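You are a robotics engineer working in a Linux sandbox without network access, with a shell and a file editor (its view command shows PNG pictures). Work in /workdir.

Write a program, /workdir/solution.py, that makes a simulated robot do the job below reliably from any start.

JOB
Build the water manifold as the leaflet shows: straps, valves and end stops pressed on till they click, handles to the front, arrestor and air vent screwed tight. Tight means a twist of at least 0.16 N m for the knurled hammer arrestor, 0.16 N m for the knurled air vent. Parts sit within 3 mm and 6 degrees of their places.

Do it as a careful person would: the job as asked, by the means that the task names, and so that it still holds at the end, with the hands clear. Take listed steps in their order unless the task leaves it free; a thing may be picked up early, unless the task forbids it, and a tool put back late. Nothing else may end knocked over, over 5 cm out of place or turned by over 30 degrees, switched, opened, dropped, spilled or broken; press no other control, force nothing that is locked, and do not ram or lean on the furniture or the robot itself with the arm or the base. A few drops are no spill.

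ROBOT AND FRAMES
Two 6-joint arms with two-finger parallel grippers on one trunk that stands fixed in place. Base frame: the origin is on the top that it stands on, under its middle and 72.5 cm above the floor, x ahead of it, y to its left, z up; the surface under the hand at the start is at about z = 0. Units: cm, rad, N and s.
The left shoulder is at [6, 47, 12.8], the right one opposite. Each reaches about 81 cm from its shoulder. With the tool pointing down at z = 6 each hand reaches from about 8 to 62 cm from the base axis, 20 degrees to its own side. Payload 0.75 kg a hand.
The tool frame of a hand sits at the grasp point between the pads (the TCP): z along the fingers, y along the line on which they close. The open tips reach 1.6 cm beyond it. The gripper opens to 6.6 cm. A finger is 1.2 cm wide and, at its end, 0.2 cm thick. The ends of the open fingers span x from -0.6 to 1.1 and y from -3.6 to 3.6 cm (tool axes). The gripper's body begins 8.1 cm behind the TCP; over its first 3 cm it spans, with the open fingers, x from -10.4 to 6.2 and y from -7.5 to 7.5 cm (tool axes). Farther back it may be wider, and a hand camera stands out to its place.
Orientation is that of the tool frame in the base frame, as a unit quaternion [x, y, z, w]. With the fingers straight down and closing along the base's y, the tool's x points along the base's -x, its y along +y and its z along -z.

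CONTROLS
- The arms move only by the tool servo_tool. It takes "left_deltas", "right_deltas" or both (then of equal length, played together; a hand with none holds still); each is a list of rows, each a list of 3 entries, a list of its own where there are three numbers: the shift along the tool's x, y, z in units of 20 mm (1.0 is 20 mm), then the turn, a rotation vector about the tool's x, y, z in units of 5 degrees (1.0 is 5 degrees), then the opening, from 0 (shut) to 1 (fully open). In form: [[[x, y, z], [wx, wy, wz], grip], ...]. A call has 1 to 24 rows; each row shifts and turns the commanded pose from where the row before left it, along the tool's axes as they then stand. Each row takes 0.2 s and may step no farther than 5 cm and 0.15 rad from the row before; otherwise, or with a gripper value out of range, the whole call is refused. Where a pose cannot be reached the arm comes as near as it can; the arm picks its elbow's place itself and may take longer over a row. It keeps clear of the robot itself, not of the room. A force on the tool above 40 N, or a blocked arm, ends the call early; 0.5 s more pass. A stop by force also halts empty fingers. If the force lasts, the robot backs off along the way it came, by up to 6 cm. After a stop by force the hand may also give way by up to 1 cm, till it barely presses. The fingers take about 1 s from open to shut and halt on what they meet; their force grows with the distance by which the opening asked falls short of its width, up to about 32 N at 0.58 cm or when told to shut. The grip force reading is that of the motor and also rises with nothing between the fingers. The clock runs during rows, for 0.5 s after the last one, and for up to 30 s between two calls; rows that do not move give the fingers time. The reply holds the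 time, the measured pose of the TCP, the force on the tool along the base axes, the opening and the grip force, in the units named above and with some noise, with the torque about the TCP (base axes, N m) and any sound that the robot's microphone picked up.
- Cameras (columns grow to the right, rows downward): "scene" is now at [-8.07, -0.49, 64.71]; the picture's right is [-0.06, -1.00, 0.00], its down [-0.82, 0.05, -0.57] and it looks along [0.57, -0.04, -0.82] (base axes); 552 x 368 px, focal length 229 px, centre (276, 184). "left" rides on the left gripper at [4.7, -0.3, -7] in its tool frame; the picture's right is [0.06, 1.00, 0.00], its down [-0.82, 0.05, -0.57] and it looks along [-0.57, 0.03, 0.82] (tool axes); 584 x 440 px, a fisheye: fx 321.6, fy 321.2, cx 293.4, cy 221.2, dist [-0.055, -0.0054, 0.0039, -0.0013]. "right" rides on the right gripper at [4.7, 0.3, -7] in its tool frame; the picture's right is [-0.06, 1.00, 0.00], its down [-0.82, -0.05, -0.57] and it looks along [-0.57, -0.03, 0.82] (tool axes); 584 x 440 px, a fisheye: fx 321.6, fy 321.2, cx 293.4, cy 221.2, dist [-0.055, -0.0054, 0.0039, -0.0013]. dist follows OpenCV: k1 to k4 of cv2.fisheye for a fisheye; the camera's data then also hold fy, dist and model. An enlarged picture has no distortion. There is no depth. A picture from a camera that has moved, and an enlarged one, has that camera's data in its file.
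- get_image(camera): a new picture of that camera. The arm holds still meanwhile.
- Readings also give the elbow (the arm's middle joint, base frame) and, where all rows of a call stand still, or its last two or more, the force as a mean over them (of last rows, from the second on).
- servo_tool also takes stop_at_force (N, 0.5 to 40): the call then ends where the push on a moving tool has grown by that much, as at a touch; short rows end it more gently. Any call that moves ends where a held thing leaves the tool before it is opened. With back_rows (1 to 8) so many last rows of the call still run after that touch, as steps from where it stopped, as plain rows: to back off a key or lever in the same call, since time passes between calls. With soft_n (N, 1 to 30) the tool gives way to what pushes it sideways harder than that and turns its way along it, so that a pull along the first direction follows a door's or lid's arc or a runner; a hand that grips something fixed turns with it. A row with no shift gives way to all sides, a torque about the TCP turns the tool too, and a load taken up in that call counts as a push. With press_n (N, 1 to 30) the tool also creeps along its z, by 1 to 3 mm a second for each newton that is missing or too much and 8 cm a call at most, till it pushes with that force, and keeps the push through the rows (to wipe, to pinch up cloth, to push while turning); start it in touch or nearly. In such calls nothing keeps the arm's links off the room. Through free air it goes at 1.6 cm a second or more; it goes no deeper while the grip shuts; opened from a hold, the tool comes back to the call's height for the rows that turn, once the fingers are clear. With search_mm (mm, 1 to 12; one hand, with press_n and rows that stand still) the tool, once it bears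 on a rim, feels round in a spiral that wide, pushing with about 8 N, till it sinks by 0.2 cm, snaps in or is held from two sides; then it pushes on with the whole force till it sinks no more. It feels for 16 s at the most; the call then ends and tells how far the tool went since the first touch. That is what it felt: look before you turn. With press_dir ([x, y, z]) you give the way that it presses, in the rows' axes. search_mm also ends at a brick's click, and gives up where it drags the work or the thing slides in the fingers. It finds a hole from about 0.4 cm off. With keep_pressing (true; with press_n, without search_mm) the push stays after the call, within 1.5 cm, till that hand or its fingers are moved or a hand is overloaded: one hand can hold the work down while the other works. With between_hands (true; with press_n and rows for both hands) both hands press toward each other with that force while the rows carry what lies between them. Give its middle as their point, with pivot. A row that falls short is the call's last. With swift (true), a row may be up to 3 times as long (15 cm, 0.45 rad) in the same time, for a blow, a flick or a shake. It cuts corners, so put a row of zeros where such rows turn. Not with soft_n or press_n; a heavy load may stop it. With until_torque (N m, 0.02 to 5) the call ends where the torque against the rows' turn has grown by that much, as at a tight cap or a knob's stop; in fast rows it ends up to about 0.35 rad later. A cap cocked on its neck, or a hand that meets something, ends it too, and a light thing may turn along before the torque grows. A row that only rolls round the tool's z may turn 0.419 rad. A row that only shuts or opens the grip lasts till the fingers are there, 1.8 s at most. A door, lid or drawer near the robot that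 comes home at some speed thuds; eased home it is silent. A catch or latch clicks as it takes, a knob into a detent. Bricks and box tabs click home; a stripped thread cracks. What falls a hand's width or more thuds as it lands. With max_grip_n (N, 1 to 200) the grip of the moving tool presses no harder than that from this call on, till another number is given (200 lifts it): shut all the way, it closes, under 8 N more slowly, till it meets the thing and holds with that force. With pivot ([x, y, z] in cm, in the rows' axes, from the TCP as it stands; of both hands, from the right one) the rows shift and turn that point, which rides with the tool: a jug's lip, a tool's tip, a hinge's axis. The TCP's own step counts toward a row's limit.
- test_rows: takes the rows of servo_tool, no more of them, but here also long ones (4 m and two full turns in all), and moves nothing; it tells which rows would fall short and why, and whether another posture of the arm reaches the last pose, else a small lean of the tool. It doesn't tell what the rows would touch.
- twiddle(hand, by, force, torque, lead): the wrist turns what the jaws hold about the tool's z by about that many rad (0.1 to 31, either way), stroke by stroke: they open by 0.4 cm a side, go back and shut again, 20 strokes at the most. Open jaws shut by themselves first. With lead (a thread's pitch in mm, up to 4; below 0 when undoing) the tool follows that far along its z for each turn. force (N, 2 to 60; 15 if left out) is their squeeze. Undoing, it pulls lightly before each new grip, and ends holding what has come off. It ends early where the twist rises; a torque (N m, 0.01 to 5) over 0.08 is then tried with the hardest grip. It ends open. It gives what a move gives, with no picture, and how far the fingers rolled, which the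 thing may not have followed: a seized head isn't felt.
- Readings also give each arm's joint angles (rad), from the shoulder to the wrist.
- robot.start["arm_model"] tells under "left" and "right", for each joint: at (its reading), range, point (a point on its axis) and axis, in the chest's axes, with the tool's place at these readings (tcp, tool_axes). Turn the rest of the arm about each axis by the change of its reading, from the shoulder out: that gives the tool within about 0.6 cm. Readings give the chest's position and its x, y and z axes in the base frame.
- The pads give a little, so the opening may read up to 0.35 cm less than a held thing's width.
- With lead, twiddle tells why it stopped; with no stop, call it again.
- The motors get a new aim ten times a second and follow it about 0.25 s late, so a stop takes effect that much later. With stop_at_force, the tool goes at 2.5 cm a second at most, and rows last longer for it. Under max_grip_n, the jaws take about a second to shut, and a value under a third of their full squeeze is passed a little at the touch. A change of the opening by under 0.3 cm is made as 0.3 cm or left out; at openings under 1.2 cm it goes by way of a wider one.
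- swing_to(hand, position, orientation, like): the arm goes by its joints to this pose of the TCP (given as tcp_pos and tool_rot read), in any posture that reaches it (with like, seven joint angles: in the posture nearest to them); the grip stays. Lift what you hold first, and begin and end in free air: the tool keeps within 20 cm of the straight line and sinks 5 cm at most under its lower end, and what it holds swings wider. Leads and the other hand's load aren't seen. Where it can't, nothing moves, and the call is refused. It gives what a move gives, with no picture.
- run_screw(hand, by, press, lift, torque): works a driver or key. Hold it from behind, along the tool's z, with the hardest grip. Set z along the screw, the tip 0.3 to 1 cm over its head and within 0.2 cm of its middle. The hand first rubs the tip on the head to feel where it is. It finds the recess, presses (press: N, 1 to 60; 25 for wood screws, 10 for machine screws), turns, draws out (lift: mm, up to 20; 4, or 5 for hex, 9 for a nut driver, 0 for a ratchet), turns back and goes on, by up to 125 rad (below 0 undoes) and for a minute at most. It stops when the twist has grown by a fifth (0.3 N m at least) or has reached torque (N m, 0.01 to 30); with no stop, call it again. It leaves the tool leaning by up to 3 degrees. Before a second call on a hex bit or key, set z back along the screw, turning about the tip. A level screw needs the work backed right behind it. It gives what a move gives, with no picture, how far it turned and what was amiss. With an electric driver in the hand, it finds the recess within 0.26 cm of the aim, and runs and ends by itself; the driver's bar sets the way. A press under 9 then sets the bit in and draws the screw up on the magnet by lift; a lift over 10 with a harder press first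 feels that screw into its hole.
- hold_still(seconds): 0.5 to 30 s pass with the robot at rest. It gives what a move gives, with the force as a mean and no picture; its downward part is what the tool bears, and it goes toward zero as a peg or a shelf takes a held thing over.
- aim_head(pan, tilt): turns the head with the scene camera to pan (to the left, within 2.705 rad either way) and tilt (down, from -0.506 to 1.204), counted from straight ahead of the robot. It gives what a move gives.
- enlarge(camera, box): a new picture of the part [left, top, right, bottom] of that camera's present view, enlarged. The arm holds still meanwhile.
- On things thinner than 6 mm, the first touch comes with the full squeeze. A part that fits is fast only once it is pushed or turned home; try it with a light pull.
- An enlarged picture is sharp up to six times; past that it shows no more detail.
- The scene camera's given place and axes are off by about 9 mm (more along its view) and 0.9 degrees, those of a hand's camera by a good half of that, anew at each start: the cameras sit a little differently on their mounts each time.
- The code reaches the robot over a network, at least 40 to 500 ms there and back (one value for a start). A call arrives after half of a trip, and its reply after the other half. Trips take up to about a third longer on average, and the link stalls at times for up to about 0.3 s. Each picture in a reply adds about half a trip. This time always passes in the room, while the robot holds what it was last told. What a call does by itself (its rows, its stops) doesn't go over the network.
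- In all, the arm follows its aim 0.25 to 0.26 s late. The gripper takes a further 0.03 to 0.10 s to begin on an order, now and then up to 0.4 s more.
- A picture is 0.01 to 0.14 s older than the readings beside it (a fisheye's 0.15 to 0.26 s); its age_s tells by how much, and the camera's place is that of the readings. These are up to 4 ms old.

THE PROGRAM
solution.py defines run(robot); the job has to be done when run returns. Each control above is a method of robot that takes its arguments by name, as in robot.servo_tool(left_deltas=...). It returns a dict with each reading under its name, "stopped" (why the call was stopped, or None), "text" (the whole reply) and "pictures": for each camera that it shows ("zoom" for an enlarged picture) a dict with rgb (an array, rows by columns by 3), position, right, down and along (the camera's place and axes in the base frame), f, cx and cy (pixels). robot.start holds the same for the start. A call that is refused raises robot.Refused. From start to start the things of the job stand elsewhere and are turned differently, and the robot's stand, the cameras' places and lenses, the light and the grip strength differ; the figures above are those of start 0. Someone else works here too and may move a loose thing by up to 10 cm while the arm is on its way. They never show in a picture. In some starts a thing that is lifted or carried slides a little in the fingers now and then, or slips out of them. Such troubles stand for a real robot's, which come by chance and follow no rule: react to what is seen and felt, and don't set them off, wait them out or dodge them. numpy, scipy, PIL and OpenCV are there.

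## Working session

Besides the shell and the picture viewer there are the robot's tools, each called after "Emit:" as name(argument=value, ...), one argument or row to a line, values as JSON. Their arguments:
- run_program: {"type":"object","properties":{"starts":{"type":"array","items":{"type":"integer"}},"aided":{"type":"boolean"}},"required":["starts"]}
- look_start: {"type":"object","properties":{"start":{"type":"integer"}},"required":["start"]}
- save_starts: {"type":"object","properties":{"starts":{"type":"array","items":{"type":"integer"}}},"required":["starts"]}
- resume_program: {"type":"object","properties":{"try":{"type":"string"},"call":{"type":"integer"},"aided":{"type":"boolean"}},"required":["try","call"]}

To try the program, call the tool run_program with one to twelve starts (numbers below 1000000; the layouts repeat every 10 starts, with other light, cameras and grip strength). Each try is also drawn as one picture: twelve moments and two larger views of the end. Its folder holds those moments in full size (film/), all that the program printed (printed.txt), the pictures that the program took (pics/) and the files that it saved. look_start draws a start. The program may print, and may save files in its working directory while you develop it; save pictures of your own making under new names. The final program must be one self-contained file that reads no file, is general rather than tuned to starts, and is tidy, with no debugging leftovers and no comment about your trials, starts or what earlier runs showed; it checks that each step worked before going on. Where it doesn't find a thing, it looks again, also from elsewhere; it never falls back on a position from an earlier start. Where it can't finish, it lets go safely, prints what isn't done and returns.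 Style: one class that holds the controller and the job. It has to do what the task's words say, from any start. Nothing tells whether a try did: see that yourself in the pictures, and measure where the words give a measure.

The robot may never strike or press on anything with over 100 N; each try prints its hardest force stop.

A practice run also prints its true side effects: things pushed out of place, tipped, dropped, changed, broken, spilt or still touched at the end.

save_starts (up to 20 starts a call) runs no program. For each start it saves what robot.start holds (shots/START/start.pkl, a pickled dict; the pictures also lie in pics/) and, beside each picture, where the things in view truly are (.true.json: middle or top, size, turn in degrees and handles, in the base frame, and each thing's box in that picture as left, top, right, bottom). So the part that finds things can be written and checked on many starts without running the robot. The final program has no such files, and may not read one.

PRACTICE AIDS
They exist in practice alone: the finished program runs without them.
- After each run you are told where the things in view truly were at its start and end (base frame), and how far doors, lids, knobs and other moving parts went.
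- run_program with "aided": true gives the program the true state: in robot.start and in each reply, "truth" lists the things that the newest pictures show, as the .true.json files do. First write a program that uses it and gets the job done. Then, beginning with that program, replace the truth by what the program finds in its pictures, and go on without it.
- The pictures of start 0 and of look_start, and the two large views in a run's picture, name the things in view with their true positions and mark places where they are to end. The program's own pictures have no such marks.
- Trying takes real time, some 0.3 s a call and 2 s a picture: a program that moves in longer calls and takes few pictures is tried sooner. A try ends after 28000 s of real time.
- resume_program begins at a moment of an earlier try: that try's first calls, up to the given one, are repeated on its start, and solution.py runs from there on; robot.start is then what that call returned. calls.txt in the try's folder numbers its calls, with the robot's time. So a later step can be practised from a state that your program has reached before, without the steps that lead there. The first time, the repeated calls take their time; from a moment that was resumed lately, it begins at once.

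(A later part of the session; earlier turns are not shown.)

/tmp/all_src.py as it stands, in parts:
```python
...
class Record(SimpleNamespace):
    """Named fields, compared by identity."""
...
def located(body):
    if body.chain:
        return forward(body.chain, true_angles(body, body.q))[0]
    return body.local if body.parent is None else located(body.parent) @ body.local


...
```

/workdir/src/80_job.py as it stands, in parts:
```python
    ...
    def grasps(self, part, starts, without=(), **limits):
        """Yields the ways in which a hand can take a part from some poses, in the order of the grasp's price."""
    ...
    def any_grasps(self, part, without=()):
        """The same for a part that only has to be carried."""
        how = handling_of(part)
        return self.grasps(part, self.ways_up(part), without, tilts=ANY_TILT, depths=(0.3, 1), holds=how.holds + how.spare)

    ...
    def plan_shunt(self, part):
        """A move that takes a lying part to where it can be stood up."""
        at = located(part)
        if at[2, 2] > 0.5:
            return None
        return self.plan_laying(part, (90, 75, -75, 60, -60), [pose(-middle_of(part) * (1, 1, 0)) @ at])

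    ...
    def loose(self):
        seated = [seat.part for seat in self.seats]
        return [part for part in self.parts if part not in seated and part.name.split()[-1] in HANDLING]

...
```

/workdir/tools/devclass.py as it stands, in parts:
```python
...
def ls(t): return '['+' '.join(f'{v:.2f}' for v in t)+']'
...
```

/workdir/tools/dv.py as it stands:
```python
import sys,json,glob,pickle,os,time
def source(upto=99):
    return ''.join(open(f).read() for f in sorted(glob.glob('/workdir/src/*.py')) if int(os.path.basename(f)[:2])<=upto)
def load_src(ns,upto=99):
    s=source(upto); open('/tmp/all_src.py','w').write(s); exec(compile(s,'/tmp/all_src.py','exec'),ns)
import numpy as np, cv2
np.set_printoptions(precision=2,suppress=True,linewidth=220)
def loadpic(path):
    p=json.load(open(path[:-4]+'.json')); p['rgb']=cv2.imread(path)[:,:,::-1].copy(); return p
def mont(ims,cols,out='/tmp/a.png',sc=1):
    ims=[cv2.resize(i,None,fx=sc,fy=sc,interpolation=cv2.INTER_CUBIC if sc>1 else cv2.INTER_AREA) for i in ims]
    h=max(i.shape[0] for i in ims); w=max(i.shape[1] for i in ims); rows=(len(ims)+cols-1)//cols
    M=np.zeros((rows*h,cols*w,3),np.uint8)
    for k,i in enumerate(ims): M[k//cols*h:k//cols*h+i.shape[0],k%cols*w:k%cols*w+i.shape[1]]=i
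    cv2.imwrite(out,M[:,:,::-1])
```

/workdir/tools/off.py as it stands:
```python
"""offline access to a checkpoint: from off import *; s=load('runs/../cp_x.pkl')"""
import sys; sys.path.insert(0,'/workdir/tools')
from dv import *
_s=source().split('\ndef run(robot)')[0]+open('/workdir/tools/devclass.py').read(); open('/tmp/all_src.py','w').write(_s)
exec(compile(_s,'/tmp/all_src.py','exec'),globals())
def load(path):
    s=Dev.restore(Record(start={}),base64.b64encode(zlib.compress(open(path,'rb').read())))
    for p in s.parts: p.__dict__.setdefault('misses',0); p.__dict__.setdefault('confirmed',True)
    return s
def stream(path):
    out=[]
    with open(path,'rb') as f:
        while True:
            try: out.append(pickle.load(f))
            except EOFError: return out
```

```bash
cd /workdir; grep -vE "settled|found|  look|in hand" runs/033_start141/log.txt | cut -c1-190 | sed -n '/FILL 5/,/FILL 16/p' | head -150
```

```text
[117 231s] FILL 5 vent
[117 231s] PICK vent [41.86 -40.28 1.80] right cost 0.88 tilt 90 h (0, 0, 4.6) w 3.56 gap 1.8 hid 1  to [43.56 -35.02 1.80]
[127 253s] PUT DOWN vent
[134 266s]   press 3  went [0.21 0.06 -0.27 0.13 -0.47 0.01] over -3.89 F [-2.7, -0.3, 6.5] w 3.48
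[138 270s] PICK vent [47.15 -36.27 1.80] right cost 1.67 tilt 60 h (0, 0, 4.6) w 3.56 gap 1.8 hid 1  to [47.00 -36.00 0.00]
[145 284s] PUT DOWN vent
[154 303s]   press 3  went [-0.02 -0.01 -0.34 0.21 0.08 -0.03] over -5.7 F [0.5, -1.2, 4.5] w 3.44
[158 308s] PICK vent [47.04 -35.92 3.58] right cost 0.00 tilt -0 h (0, 0, 4.6) w 3.56 gap 1.8 hid 1  to [22.56 -15.83 5.75]
[175 343s]   press 6  went [0.00 -0.06 -1.01 0.06 0.04 -0.13] over 0.5 F [-1.5, 0.1, 7.8] w 3.48
[178 347s] STROKE right 18 tilt -0
[186 367s]   stroke 17 rows, off [-0.05 0.07 -0.23 0.72 -0.65 88.18] T 0.08 F [-1.1, -0.7, 8.3] q [1.09 0.06 1.91 -0.03 1.14 1.99] False
[194 384s]   stroke 17 rows, off [-0.03 0.06 -0.24 0.98 0.09 88.15] T 0.05 F [-2.5, -3.5, 9.4] q [1.09 0.07 1.91 -0.03 1.14 2.00] False
[202 401s]   stroke 17 rows, off [-0.16 0.05 -0.22 0.85 0.35 87.68] T 0.02 F [-1.4, -2.0, 3.4] q [1.09 0.07 1.91 -0.02 1.15 2.00] False
[210 419s]   > servo_tool stopped in row 17 (right hand): the torque grew by the amount asked; the commanded pose is now the measured one  
[211 420s]   stroke 17 rows, off [-0.31 0.22 -0.23 1.69 0.46 97.98] T -0.10 F [0.0, 0.5, -0.7] q [1.10 0.07 1.92 -0.02 1.14 1.82] True
[215 425s]   tighten 0.26 T 0.48 F [-0.2, 2.7, -5.1] True
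[219 430s] DONE vent misfit 0.15 [0.01 -0.02 0.06 0.82 -0.19 -0.00] 99/0.62
[219 430s] FILL 6 arrestor
[219 430s] PICK arrestor [43.04 -27.80 5.34] right cost 0.02 tilt -0 h (0, 0, 7.5) w 2.66 gap 1.8 hid 0  to [31.01 -15.90 5.73]
[234 458s]   press 6  went [0.08 0.03 -0.98 0.18 -0.17 -0.02] over 0.51 F [-1.4, -1.9, 6.2] w 2.58
[237 463s] STROKE right 18 tilt -0
[245 482s]   stroke 17 rows, off [0.02 0.11 -0.18 0.36 -0.39 88.02] T 0.05 F [-1.5, -0.2, 4.3] q [0.91 0.17 1.67 -0.04 1.27 2.21] False
[252 498s]   stroke 17 rows, off [0.15 0.04 -0.19 0.35 -0.28 87.30] T 0.02 F [-1.1, -0.4, 3.8] q [0.91 0.17 1.67 -0.04 1.28 2.22] False
[259 514s]   stroke 17 rows, off [0.13 0.03 -0.17 0.32 -0.27 87.40] T 0.11 F [-2.6, -1.1, 7.5] q [0.91 0.17 1.66 -0.04 1.28 2.21] False
[266 530s]   > servo_tool stopped in row 17 (right hand): the torque grew by the amount asked; the commanded pose is now the measured one  
[267 531s]   stroke 17 rows, off [0.11 0.09 -0.16 0.41 -0.06 93.97] T -0.09 F [-1.0, 0.7, -0.1] q [0.91 0.18 1.66 -0.04 1.28 2.10] True
[270 535s]   tighten 0.19 T 0.45 F [0.3, 0.3, 0.8] True
[274 540s] DONE arrestor misfit 0.16 [-0.03 -0.10 0.11 -0.35 -0.06 -0.00] 110/0.57
[274 540s] FILL 7 blue valve
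[274 540s] PICK blue valve [19.11 19.80 3.10] left cost 1.46 tilt 20 h (0, 0, 5.4) w 2.68 gap 1.8 hid 0  to [30.97 -10.50 5.55]
[277 554s]   handle sd 0.8 
[289 576s]   press 10  went [0.25 0.03 -2.09 -0.51 -0.50 -0.39] over 0.11 F [2.8, -5.1, 3.5] w 2.58
[291 579s]   push 22 went [0.00 0.05 -0.66 0.75 0.28 0.06] F [0.1, 2.8, 17.3] T [-0.22, -0.16, -0.01] w 2.58 q [-1.18 0.80 0.75 0.05 1.24 -0.44]
[292 581s]   > servo_tool  heard: snap snap
[292 581s]   push 26 went [0.01 -0.06 -0.27 0.25 0.10 0.02] F [-1.1, 1.5, 22.1] T [-0.15, -0.12, -0.02] w 2.58 q [-1.18 0.81 0.74 0.05 1.25 -0.44]
[296 586s]   handle sd 1.1 
[296 586s] DONE blue valve misfit 0.11 [-0.00 0.00 -0.10 0.07 0.08 -0.36] 105/0.71
[296 586s] FILL 8 blue valve
[296 586s] PICK blue valve [25.48 21.87 3.10] left cost 0.11 tilt 20 h (0, 0, 4.5) w 2.68 gap 1.8 hid 0  to [30.99 -5.08 5.56]
[298 591s]   handle sd 0.6 
[312 617s]   press 10  went [0.14 -0.03 -2.03 -0.38 -0.37 -0.24] over 0.05 F [-0.1, 1.6, 7.2] w 2.6
[314 620s]   > servo_tool  heard: snap snap
[314 620s]   push 22 went [0.02 0.01 -0.17 0.16 0.03 -0.10] F [0.8, -1.3, 22.2] T [0.1, -0.04, 0.07] w 2.6 q [-1.17 0.60 1.13 0.14 1.11 -0.74]
[318 625s]   handle sd 0.9 
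[318 625s] DONE blue valve misfit 0.08 [0.01 0.00 -0.07 -0.11 0.12 0.03] 107/0.72
[318 625s] FILL 9 blue valve
[318 625s] PICK blue valve [11.53 15.73 3.10] left cost 0.96 tilt -10 h (0, 0, 4.5) w 2.68 gap 1.8 hid 0  to [31.00 0.32 5.55]
[320 630s]   handle sd 0.8 
[337 658s]   press 10  went [-0.11 -0.04 -2.20 -0.29 -0.23 -0.34] over 0.08 F [0.3, 1.8, 6.0] w 2.62
[339 662s]   > servo_tool  heard: snap snap
[339 662s]   push 22 went [0.06 0.05 -0.19 0.18 -0.16 0.12] F [-0.9, 1.7, 20.1] T [-0.06, -0.02, -0.06] w 2.62 q [-0.99 0.63 1.06 -0.24 1.43 -1.52]
[343 666s]   handle sd 1.2 
[343 666s] DONE blue valve misfit 0.11 [-0.02 -0.04 -0.08 -0.26 -0.40 -0.03] 108/0.60
[343 666s] FILL 10 blue valve
[343 666s] INJECT wrong end
[343 666s] SETBACK injected
[350 676s] SURVEY 3s missing [] poor 
[350 676s] FILL 10 blue valve
[350 676s] PICK blue valve [15.12 27.41 1.14] left cost 4.01 tilt -45 h (0, 0, 5.85) w 2.68 gap 1.8 hid 0  to [14.00 27.00 0.00]
[353 688s]   handle sd 0.1 
[358 696s] PUT DOWN blue valve
[367 712s]   press 3  went [0.00 -0.01 -0.52 -0.17 -0.09 0.00] over -5.59 F [0.4, -0.9, 4.3] w 2.56
[371 716s] PICK blue valve [14.54 27.23 3.10] left cost 0.23 tilt 20 h (0, 0, 4.5) w 2.68 gap 1.8 hid 0  to [31.02 5.70 5.57]
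[373 723s]   handle sd 0.7 
[387 749s]   press 10  went [0.10 -0.04 -2.51 -0.27 -0.30 -0.19] over -0.02 F [-2.8, 5.3, 13.3] w 2.6
[389 752s]   push 22 went [-0.10 -0.01 -0.25 0.12 0.46 0.24] F [1.7, -1.5, 21.9] T [-0.06, -0.05, -0.07] w 2.6 q [-1.07 0.29 1.65 0.13 0.91 -0.68]
[390 754s]   push 26 went [-0.00 0.03 -0.09 -0.12 0.25 0.60] F [1.0, -2.9, 25.1] T [0.05, 0.08, -0.11] w 2.56 q [-1.07 0.29 1.65 0.13 0.91 -0.69]
[391 756s]   push 29 went [0.01 0.01 -0.04 -0.15 0.20 0.22] F [2.5, -2.4, 30.0] T [0.19, 0.02, -0.15] w 2.56 q [-1.07 0.29 1.65 0.13 0.91 -0.69]
[392 758s]   push 31 went [-0.01 0.01 -0.02 -0.04 0.10 0.17] F [0.6, -0.1, 30.8] T [0.1, -0.05, -0.19] w 2.56 q [-1.07 0.29 1.65 0.13 0.91 -0.69]
[393 761s]   push 31 went [0.01 0.00 -0.01 0.07 0.02 0.02] F [1.0, -1.1, 30.2] T [0.07, -0.07, -0.14] w 2.56 q [-1.07 0.29 1.65 0.13 0.91 -0.69]
[397 765s] SETBACK the blue valve is not home
[404 772s] SURVEY 3s missing [] poor 
[404 772s] FILL 10 blue valve
[406 782s]   handle sd 0.6 
[413 794s]   push 22 went [-0.06 -0.02 -0.23 -0.01 0.12 -0.07] F [-0.1, -0.4, 20.6] T [-0.08, -0.14, -0.07] w 2.62 q [-1.08 0.28 1.67 0.15 0.89 -0.69]
[414 796s]   push 26 went [0.01 -0.01 -0.13 -0.07 0.10 0.27] F [0.5, -2.3, 25.7] T [0.21, 0.05, 0.07] w 2.58 q [-1.08 0.28 1.67 0.15 0.89 -0.70]
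[415 798s]   push 29 went [0.01 -0.00 -0.04 -0.10 -0.00 0.08] F [1.5, -1.9, 30.4] T [0.27, 0.03, 0.08] w 2.58 q [-1.08 0.28 1.67 0.15 0.89 -0.70]
[416 800s]   push 31 went [-0.01 0.02 -0.05 0.07 0.04 0.00] F [1.9, -3.1, 30.9] T [0.28, 0.06, 0.06] w 2.58 q [-1.08 0.28 1.67 0.15 0.89 -0.70]
[417 802s]   push 31 went [0.02 -0.01 -0.06 -0.07 -0.03 -0.02] F [1.0, -3.4, 30.7] T [0.28, 0.06, 0.11] w 2.58 q [-1.08 0.28 1.68 0.15 0.88 -0.70]
[421 807s] SETBACK the blue valve is not home
[428 814s] SURVEY 3s missing [] poor 
[428 814s] FILL 10 blue valve
[428 814s] TURN OVER blue valve
[428 814s] PICK blue valve [30.37 5.69 8.60] left cost 0.09 tilt 20 h (0, 0, 4.5) w 2.68 gap 1.8 hid 0  to [44.00 3.00 0.00]
[430 831s]   handle sd 0.6 
[436 841s] PUT DOWN blue valve
[445 856s]   press 3  went [0.26 -0.36 -0.48 -0.72 -0.69 -0.27] over -5.57 F [-1.1, 1.9, 6.8] w 2.6
[449 861s] PICK blue valve [43.54 2.74 3.10] right cost 2.16 tilt -50 h (0, 0, 5.85) w 2.68 gap 1.8 hid 0  to [44.00 6.10 1.35]
[452 876s]   handle sd 0.8 
[458 886s] PUT DOWN blue valve
[465 902s]   press 3  went [0.13 0.09 -0.49 0.63 -0.14 -0.13] over -4.16 F [-1.1, -0.9, 4.9] w 2.56
[469 907s] PICK blue valve [45.06 2.96 1.14] left cost 5.02 tilt -50 h (0, 0, 5.85) w 2.68 gap 1.8 hid 0  to [44.00 3.00 0.00]
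[473 921s]   handle sd 0.1 
[478 930s] PUT DOWN blue valve
[488 951s]   press 3  went [0.09 -0.14 -0.58 -0.68 -0.03 0.14] over -5.78 F [0.6, 1.0, 5.7] w 2.56
[492 955s] PICK blue valve [43.70 3.80 3.10] left cost 0.12 tilt 20 h (0, 0, 4.5) w 2.68 gap 1.8 hid 0  to [30.96 5.68 5.58]
[494 962s]   handle sd 0.7 
[509 988s]   press 10  went [0.02 -0.02 -2.38 -0.05 -0.27 -0.45] over 0.12 F [-2.9, 5.1, 13.3] w 2.58
[511 991s]   > servo_tool  heard: snap snap
[511 991s]   push 22 went [-0.04 0.07 -0.11 0.36 0.12 0.03] F [1.3, -2.8, 22.6] T [0.22, -0.02, 0.06] w 2.58 q [-1.08 0.28 1.66 0.16 0.91 -0.73]
[515 996s]   handle sd 0.9 
[515 996s] DONE blue valve misfit 0.13 [0.01 0.01 -0.11 -0.13 0.25 -0.54] 110/0.73
[515 996s] FILL 11 red valve
[515 996s] PICK red valve [22.65 -28.45 3.10] right cost 0.84 tilt -10 h (0, 0, 4.5) w 2.68 gap 1.8 hid 0  to [22.57 5.71 5.58]
[518 1006s]   handle sd 0.7 
[530 1030s]   press 10  went [-0.00 0.06 -2.26 0.66 -0.08 -0.52] over 0.11 F [2.4, 4.3, 4.3] w 2.6
[532 1033s]   push 22 went [0.01 0.01 -0.23 -0.20 0.02 0.01] F [-0.8, -3.0, 20.3] T [0.04, 0.03, 0.05] w 2.56 q [1.22 0.74 0.87 0.13 1.47 1.74]
[533 1035s]   > servo_tool  heard: snap snap
[533 1035s]   push 26 went [-0.01 0.05 -0.09 0.07 -0.04 -0.01] F [0.4, -0.4, 24.5] T [-0.05, 0.17, 0.03] w 2.56 q [1.22 0.74 0.87 0.13 1.47 1.74]
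[537 1040s]   handle sd 1.1 
[537 1040s] DONE red valve misfit 0.06 [-0.01 -0.01 -0.04 -0.03 -0.01 -0.61] 109/0.70
[537 1040s] FILL 12 red valve
[537 1040s] PICK red valve [10.60 -25.45 3.09] right cost 0.64 tilt -10 h (0, 0, 4.5) w 2.68 gap 1.8 hid 0  to [22.55 0.31 5.58]
[539 1045s]   handle sd 0.9 
[553 1070s]   press 10  went [-0.11 -0.00 -2.19 0.67 -0.48 0.18] over 0.14 F [-0.7, -0.4, 1.8] w 2.58
[555 1073s]   > servo_tool  heard: snap snap
[555 1073s]   push 22 went [-0.00 0.06 -0.28 -0.09 -0.16 0.19] F [1.7, 2.0, 24.6] T [-0.08, 0.14, -0.08] w 2.58 q [1.19 0.55 1.19 0.12 1.39 1.43]
[559 1078s]   handle sd 1.1 
[559 1078s] DONE red valve misfit 0.06 [-0.01 -0.01 -0.04 -0.14 0.09 0.86] 105/0.64
[559 1078s] FILL 13 end stop
[559 1078s] PICK end stop [35.68 -29.95 1.48] right cost 0.42 tilt 20 h (0, 0, 2.4) w 2.66 gap 1.8 hid 0  to [22.54 -5.12 5.59]
[573 1111s]   press 10  went [-0.04 0.11 -1.29 0.31 0.17 0.01] over 1.09 F [-2.8, -4.1, 11.3] w 2.52
[575 1114s]   push 22 went [-0.06 -0.17 -0.95 -1.38 0.42 0.14] F [1.7, 5.3, 15.8] T [0.19, -0.01, -0.01] w 2.52 q [1.20 0.21 1.83 0.00 0.75 -0.14]
[576 1116s]   > servo_tool  heard: snap snap
[576 1116s]   push 26 went [-0.02 -0.03 -0.09 -0.16 0.14 0.03] F [0.8, 2.9, 24.1] T [0.08, 0.17, -0.11] w 2.52 q [1.20 0.21 1.83 0.01 0.75 -0.14]
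[580 1121s] DONE end stop misfit 0.17 [0.00 -0.02 0.13 0.32 0.94 0.00] 39/0.80
[580 1121s] FILL 14 end stop
[580 1121s] PICK end stop [30.37 -28.93 1.49] right cost 0.56 tilt -0 h (0, 0, 1.8) w 2.66 gap 1.8 hid 0  to [22.48 -10.51 5.58]
[595 1154s]   press 10  went [0.03 0.08 -2.19 0.30 -0.25 0.03] over 0.02 F [-2.2, -4.7, 15.8] w 2.58
[597 1157s]   > servo_tool  heard: snap snap
[597 1157s]   push 22 went [-0.03 -0.04 -0.33 -0.29 0.14 0.00] F [1.1, 1.7, 19.4] T [-0.06, 0.04, 0.02] w 2.58 q [1.14 0.21 1.82 0.01 1.03 -0.46]
[601 1162s] DONE end stop misfit 0.03 [0.01 -0.01 0.02 -0.23 -0.27 -0.00] 42/0.74
[601 1162s] FILL 15 blue pipe
[601 1162s] PICK blue pipe [45.22 26.57 4.91] left cost 0.41 tilt 30 h (0, 0, 5.5) w 1.54 gap 1.8 hid 0  to [30.91 -10.50 9.58]
[620 1206s]   press 10  went [-0.09 -0.07 -2.34 -0.39 -0.27 -0.38] over 0.03 F [0.0, 0.1, 5.6] w 1.44
[622 1209s]   push 12 went [0.01 0.02 -0.05 -0.19 0.03 0.02] F [-0.2, 0.1, 17.5] T [-0.09, -0.1, 0.0] w 1.44 q [-1.16 0.64 0.95 -0.01 1.03 -0.14]
[623 1211s]   push 12 went [-0.01 -0.00 -0.00 0.01 0.00 -0.01] F [0.4, -0.5, 17.1] T [-0.09, -0.08, -0.02] w 1.44 q [-1.16 0.63 0.95 -0.01 1.03 -0.14]
[627 1216s] DONE blue pipe misfit 0.05 [0.02 -0.03 0.02 -0.22 0.13 0.00] 62/0.82
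[627 1216s] FILL 16 blue pipe
```

```bash
cd /workdir && cat > /tmp/t3.py <<'E'
import sys; sys.path.insert(0,'/workdir/tools')
from off import *
import glob,time
os.chdir('/tmp')
def tilt(g): return round(math.degrees(math.atan2(-g[2,0],-g[2,2])))
def desc(m): return None if m is None else f'{m.arm.side} cost {m.cost:.2f} tilt {tilt(m.grasp)} h {m.point[2]} to {ls(m.goal[:3,3])} up {m.goal[2,2]:.1f}'
for st in (142,149):
    s=load(sorted(glob.glob(f'/workdir/runs/033_start{st}/cp_10_*.pkl'))[-1]); seat=s.seats[10]
    print([ (a.side,a.chain.zero.round(3).tolist()) for a in s.arms])
    part=[p for p in s.loose() if p.name==seat.name][0]
    print(located(part))
    print('any',[desc(Record(**vars(m),goal=m.start)) for m in s.any_grasps(part)][:10])
    for tl in (90,75,-75,60,-60,105,120,45,-45,30,-30):
        print(tl,[(m.arm.side[0],m.point[2],round(float(m.cost),1)) for m in s.grasps(part,[located(part)],tilts=(tl,),depths=(0.6,1))][:8])
    print('shunt',desc(s.plan_shunt(part)))
E
cd tools && OMP_NUM_THREADS=1 python3 /tmp/t3.py; cd ..; grep -E -B6 -A6 "SETBACK" runs/033_start142/log.txt | cut -c1-200 | head -30;  grep -E -B8 -A8 "SETBACK" runs/033_start149/log.txt | cut -c1-200 | head -24
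```

```text
[('left', [0.027, -0.0, 0.004, -0.043, 0.036, 0.011]), ('right', [-0.009, 0.002, -0.005, 0.051, -0.015, 0.069])]
[[ 0.08 -0.25 -0.97 13.38]
 [-0.28  0.92 -0.26 19.98]
 [ 0.96  0.29  0.    1.35]
 [ 0.    0.    0.    1.  ]]
any []
90 []
75 []
-75 []
60 []
-60 []
105 []
120 [('l', 5.85, 1.9), ('l', 5.85, 2.5), ('l', 5.85, 3.4), ('l', 5.85, 3.8)]
45 []
-45 []
30 []
-30 []
shunt None
[('left', [0.006, 0.006, -0.006, -0.037, 0.026, -0.039]), ('right', [-0.008, 0.007, -0.002, 0.002, 0.063, -0.05])]
[[-0.2   0.64 -0.74 10.27]
 [-0.22  0.71  0.67 29.53]
 [ 0.96  0.29  0.    1.35]
 [ 0.    0.    0.    1.  ]]
any []
90 []
75 []
-75 []
60 []
-60 []
105 []
120 []
45 []
-45 []
30 []
-30 []
shunt None
[46 98s] DONE blue bar misfit 0.08 [0.06 -0.02 0.03 -0.02 -0.09 0.08] 320/0.78
[46 98s] FILL 2 red bar
[46 98s] PICK red bar [9.15 -11.79 2.33] right cost 3.39 tilt 30 h (0, 0, 3.9) w 1.54 gap 1.8 hid 1  to [23.28 -5.08 3.00]
[48 104s]   look red_bar 322/0.66 moved [0.60 0.92 -0.01 0.14 0.15 -0.03]  | poor 
[50 106s]   look red_bar 294/0.58 moved [0.11 -1.46 -0.00 0.18 0.15 -0.09]  | poor 
[53 111s]   > servo_tool stopped in row 2 (right hand): the force on the tool passed its limit at 40 N (the readings are from after the stop); the commanded pose is now the measured one  
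[54 112s] SETBACK the arm was stopped on its way
[62 120s]   forget red bar [10.33 -12.17 2.34] 212/0.33
[62 120s]   found red bar [10.45 -2.88 2.36] up 1.0 yaw -90
[62 120s] SURVEY 6s missing [] poor 
[62 120s] INSPECT [10.44 -2.88 2.36] 0
[65 133s] FILL 2 red bar
[65 133s] PICK red bar [10.43 -2.85 2.36] right cost 3.67 tilt 40 h (0, 0, 3.9) w 1.54 gap 1.8 hid 1  to [23.24 -5.05 3.03]
--
[310 585s]   > servo_tool  heard: snap snap
[310 585s]   push 26 went [0.00 -0.04 -0.25 0.27 0.14 -0.00] F [0.8, -0.4, 26.6] T [0.12, 0.08, -0.05] w 2.58 q [-1.14 0.54 1.23 0.14 1.19 -0.62]
[314 589s]   look board 676/0.69  | poor 
[314 589s]   handle sd 1.0 
[314 589s] DONE blue valve misfit 0.08 [-0.01 0.01 -0.07 -0.05 -0.01 -0.04] 111/0.67
[314 589s] FILL 10 blue valve
[314 589s] SETBACK no hand can get at the blue valve
[321 600s] SURVEY 3s missing [] poor 
[321 600s] FILL 10 blue valve
[321 600s] SETBACK no hand can get at the blue valve
[326 600s] SURVEY 3s missing [] poor 
[326 600s] FILL 10 blue valve
[326 600s] SETBACK no hand can get at the blue valve
[331 600s] SURVEY 3s missing [] poor 
[331 600s] FILL 10 blue valve
[331 600s] SETBACK no hand can get at the blue valve
[325 587s]   stroke 17 rows, off [-0.06 0.07 -0.14 1.13 0.08 89.42] T -0.08 F [0.4, 1.2, 0.2] q [1.14 -0.00 1.89 0.00 1.19 2.17] True
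[327 590s]   tighten 0.12 T 0.46 F [0.5, 0.1, 2.2] True
[331 594s]   look board 519/0.69  | poor 
[331 594s] DONE arrestor misfit 0.15 [0.00 -0.03 0.12 0.09 0.21 0.00] 99/0.65
[331 594s] FILL 7 blue valve
[331 594s] PICK blue valve [65.39 -42.20 3.10] right cost 1.21 tilt 20 h (0, 0, 4.5) w 2.68 gap 1.8 hid 1  to [20.81 -10.51 5.54]
[334 606s]   forget blue valve [65.39 -42.20 3.10] 0/0.00
[334 606s]   look blue_valve 0/1.00  | poor 
[334 606s] SETBACK the blue valve is not where it was thought to be
[341 611s]   found blue valve [-0.94 12.85 3.10] up 1.0 yaw -109
[341 611s] SURVEY 5s missing [] poor 
[341 611s] INSPECT [-0.94 12.85 3.10] 0
[341 611s] FILL 7 blue valve
[341 611s] PICK blue valve [8.21 19.65 3.10] left cost 1.93 tilt 30 h (0, 0, 5.4) w 2.68 gap 1.8 hid 1  to [20.79 -10.52 5.55]
[344 628s]   look blue_valve 108/0.79  | poor blue_valve:20/0.49
[344 628s]   handle sd 0.9 
[346 631s]   look blue_valve 172/0.68  | poor 
--
[424 764s]   settled 1 [-0.01 -0.02 -0.22 0.16 0.23 -0.10]
[426 767s]   press 10  went [-0.06 -0.16 -1.98 -1.03 -0.40 0.67] over 0.12 F [-0.6, 1.2, 3.2] w 2.62
[428 770s]   > servo_tool  heard: snap snap
[428 770s]   push 22 went [0.02 -0.00 -0.21 -0.09 -0.06 0.03] F [-0.5, -1.7, 20.0] T [0.06, 0.01, -0.04] w 2.62 q [-1.21 0.53 1.23 -0.12 1.40 -1.13]
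[432 774s]   look board 871/0.68  | poor 
[432 774s]   handle sd 0.9 
```

```bash
cd /workdir; ls; wc -l src/*; cat src/55_plan.py
```

```text
exp
layouts.pkl
log.txt
pics
runs
shots
solution.py
src
src_bak_031
start0
tools
   280 src/10_geom.py
    79 src/20_parts.py
   136 src/30_fit.py
   216 src/35_search.py
    99 src/40_arm.py
   172 src/50_belief.py
   162 src/55_plan.py
   204 src/60_control.py
   290 src/70_sense.py
   454 src/80_job.py
  2092 total


# ---------------------------------------------------------------- reach and room

DOWN = pose(rot=np.diag([-1.0, 1, -1]))
OPEN = 6.6
WAIST = 1.325  # when its first joint reads more than this, an arm meets the stand
GUARD = [(x, side * y, z) for side in (1, -1)  # points of the hand that the robot keeps away from its pedestal
         for x, y, z in ((0, 3.3, 0.3), (1.8, 5.4, -5.5), (-1.8, 5.6, -5.5), (-9.6, 1.2, -12), (4.2, 1, -10))]


def parking(chain):
    return pose((34, math.copysign(50, chain.shoulder[1]), 28)) @ DOWN


def within(points, low, high):
    """For each box, given by two corners, which of the points lie in it."""
    inside = True
    for k in range(3):
        inside = inside & (points[:, k] > low[..., k, None]) & (points[:, k] < high[..., k, None])
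    return inside


def clearance(items, points, floor=0):
    """The least room that solids made of blocks leave to some points and to the table."""
    world = compose(items)
    margin = np.where(world.material[:-1] == OPAQUE, 0.3, 0)
    room = world.blocks[..., 2].min(1) - margin - floor
    low, high = world.blocks.min(1) - 2, world.blocks.max(1) + 2
    points = points[within(points, low.min(0), high.max(0))]
    piece, point = np.nonzero(within(points, low, high))
    gaps = (np.einsum('kfc,kc->kf', world.normal[piece], points[point]) - world.level[piece]).max(1)
    return min(room.min(), (gaps - margin[piece]).min(initial=2))


def room_at(chain, q, width, points, load=None):
    """The clearance of the hand and forearm in a posture, and of the box around a part that it carries."""
    *hand, _, forearm = arm_shape(chain, q, width)
    if load:
        box = Record(blocks=load.solid.bounds[None], cones=np.zeros((0, 9)), materials=np.array([BLACK]))
        hand.append((box, hand[-1][1] @ load.local))
    return clearance([*hand, forearm], points)


def ease(chain, q):
    """How far a posture keeps from the joints' limits, a straight elbow or wrist and the robot's body (rad)."""
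    if q is None:
        return -1.0
    both = np.array([q, q - chain.zero])
    least = min((both - chain.limits[:, 0]).min(), (chain.limits[:, 1] - both).min(), q[2] - 0.4, q[4] - 0.2,
                3 * (WAIST - abs(both[1, 0])))
    if least > 0 and q[2] > 1.9:
        x, y, z = (apply(forward(chain, both[1])[0], GUARD) - chain.shoulder * (1, 1, 0)).T
        least = min(least, (np.hypot(x, y) - np.interp(z, (6, 13, 17), (13.8, 11.5, 6))).min() / 10)
    return least


def raised(chain, q, height):
    """A posture with the hand so much higher, and as much nearer to the shoulder as that takes."""
    tool = forward(chain, q)[0]
    inward = unit((chain.shoulder - tool[:3, 3]) * (1, 1, 0))
    for way in np.arange(0, 2 * height, 0.5):
        found = inverse(chain, pose(Z * height + inward * way) @ tool)
        if ease(chain, found) >= min(ease(chain, q), 0.05):
            return found
    return q


def paced(chain, postures, stride):
    """Postures along a way, one for each row: `stride` cm apart, and closer at both ends."""
    postures = np.array(postures)
    fine = np.concatenate([np.linspace(a, b, 12, endpoint=False) for a, b in zip(postures, postures[1:])] + [postures[-1:]])
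    tools = forward(chain, fine)[0]
    gone = np.r_[0, np.cumsum([max(np.linalg.norm(twist[:3]) / stride, np.linalg.norm(twist[3:]) / 0.11, 1e-6)
                               for twist in map(offset, tools[1:], tools)])]
    count = int(gone[-1]) + 3
    speeds = np.minimum(np.minimum(np.arange(1, count + 1) / 2, np.arange(count, 0, -1) / 3), 1)
    marks = np.cumsum(speeds) / speeds.sum() * gone[-1]
    return np.array([np.interp(marks, gone, joint) for joint in fine.T]).T


def awkwardness(chain, tool, width, points, lift, margin=0.15):
    """How hard it is for a hand to work at a pose, to lift it and to draw back from it; inf if it cannot."""
    postures = []
    for at in (tool, lifted(tool, lift), tool @ pose(-Z * 5)):
        postures.append(inverse(chain, at))
        if ease(chain, postures[-1]) < margin / 5:
            return np.inf
    room = room_at(chain, postures[0], width, points)
    if room >= margin:
        room = min(room + 0.3, *(room_at(chain, q, width, points) for q in postures[1:]))
    if room < margin:
        return np.inf
    cramped = 4 * max(0.3 - min(ease(chain, q) for q in postures), 0) + 2 * max(0.9 - room, 0)
    return cramped + 0.1 * abs(postures[0][3]) + 0.05 * abs(postures[0][5])


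def grasp_pose(point, yaw, tilt, depth):
    """The tool's pose in a part's frame: a point of the part lies between the pads, `depth` beyond the TCP."""
    return pose(point) @ turned(Z, yaw) @ turned(Y, -tilt) @ DOWN @ pose((-0.3 * depth, 0, -depth))


# ---------------------------------------------------------------- the leaflet's plan

def handling(holds, entry, forces, **others):
    """How a kind of part is held and fitted.

    holds: the points at which it can be gripped, each with its width there and the number of directions around it;
    spare ones serve only to carry it. These, the depths and the tilts of the grasp come with the best first.
    turns: in how many headings it looks the same. entry: how high over its place it meets its seat.
    forces: how hard it is pressed, time after time."""
    usual = dict(turns=24, depths=(0.3, 1), tilts=(20, 10, 0, 30, -10, 35), spare=[], clicks=False, screwed=False,
                 both_ends=False, slim=True)
    return Record(**{**usual, **others}, holds=holds, entry=entry, forces=forces)


def round_holds(width, *heights):
    return [((0, 0, height), width, 24) for height in heights]


ANY_TILT = (20, 10, 30, 0, 40, -10, 50, -20, -30, 55, -45, 60, -50, 70)
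FIRM = (22, 26, 29, 31, 31)
HANDLING = {
    'bar': handling([((0, 0, 2.1), 2.56, 2), ((0, 0, 3.9), 1.54, 24)], 1.2, [5], turns=1, slim=False,
                    tilts=(0, 10, 20, -10, 30, -20, 40)),
    'strap': handling([((0, 0, 1.5), 2.38, 2)], 1.3, FIRM, turns=2, slim=False, tilts=(10, 0, 20, -10, 30, -20),
                      spare=[((x, 0, 1.5), 2.38, 2) for x in (3, -3, 5.5, -5.5)], clicks=True),
    'vent': handling(round_holds(3.56, 4.6, 5.3), 1.3, [6], tilts=(0, 15, -15, 30), depths=(0,), screwed=True),
    'arrestor': handling(round_holds(2.66, 7.5, 6), 1.3, [6], tilts=(0, 15, -15, 30), depths=(0,), screwed=True),
    'valve': handling(round_holds(2.68, 4.5, 5.4, 5.85), 2.2, FIRM, turns=1, clicks=True),
    'stop': handling(round_holds(2.66, 1.8, 2.4), 2.2, FIRM, clicks=True),
    'pipe': handling(round_holds(1.54, 5.5, 7, 8), 2.2, [12, 12], tilts=ANY_TILT[:10], both_ends=True)}


def handling_of(thing):
    return HANDLING[thing.name.split()[-1]]


def make_seat(name, base, at):
    """A place for a part: on the part in another seat, or else on the table."""
    return Record(name=name, base=base, at=at, part=None, fast=False, done=False, tries=0, turnings=0)


def place_of(seat):
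    return seat.at if seat.base is None else located(seat.base.part) @ seat.at


def leaflet_seats():
    """All seats, in the order of the leaflet's steps."""
    def port(name, bar, number, height=2.55):
        return make_seat(name, bar, pose(((number - 3) * PORT_PITCH, 0, height)))

    board = make_seat('board', None, pose())
    blue = make_seat('blue bar', board, pose((0, BAR_ROW, 2.9)))
    red = make_seat('red bar', board, pose((0, -BAR_ROW, 2.9)))
    straps = [make_seat('strap', board, pose((x, 0, 5.5)) @ turned(Z, math.pi / 2)) for x in (POST_X, -POST_X)]
    blue_valves = [port('blue valve', blue, number) for number in (4, 3, 2, 1)]
    red_valves = [port('red valve', red, number) for number in (1, 2)]
    return [board, blue, red, *straps, port('vent', red, 5, 2.7), port('arrestor', blue, 5, 2.7),
            *blue_valves, *red_valves, port('end stop', red, 3), port('end stop', red, 4),
            *[make_seat('blue pipe', valve, pose(Z * 4)) for valve in blue_valves],
            *[make_seat('red pipe', valve, pose(Z * 4)) for valve in red_valves[::-1]]]
```

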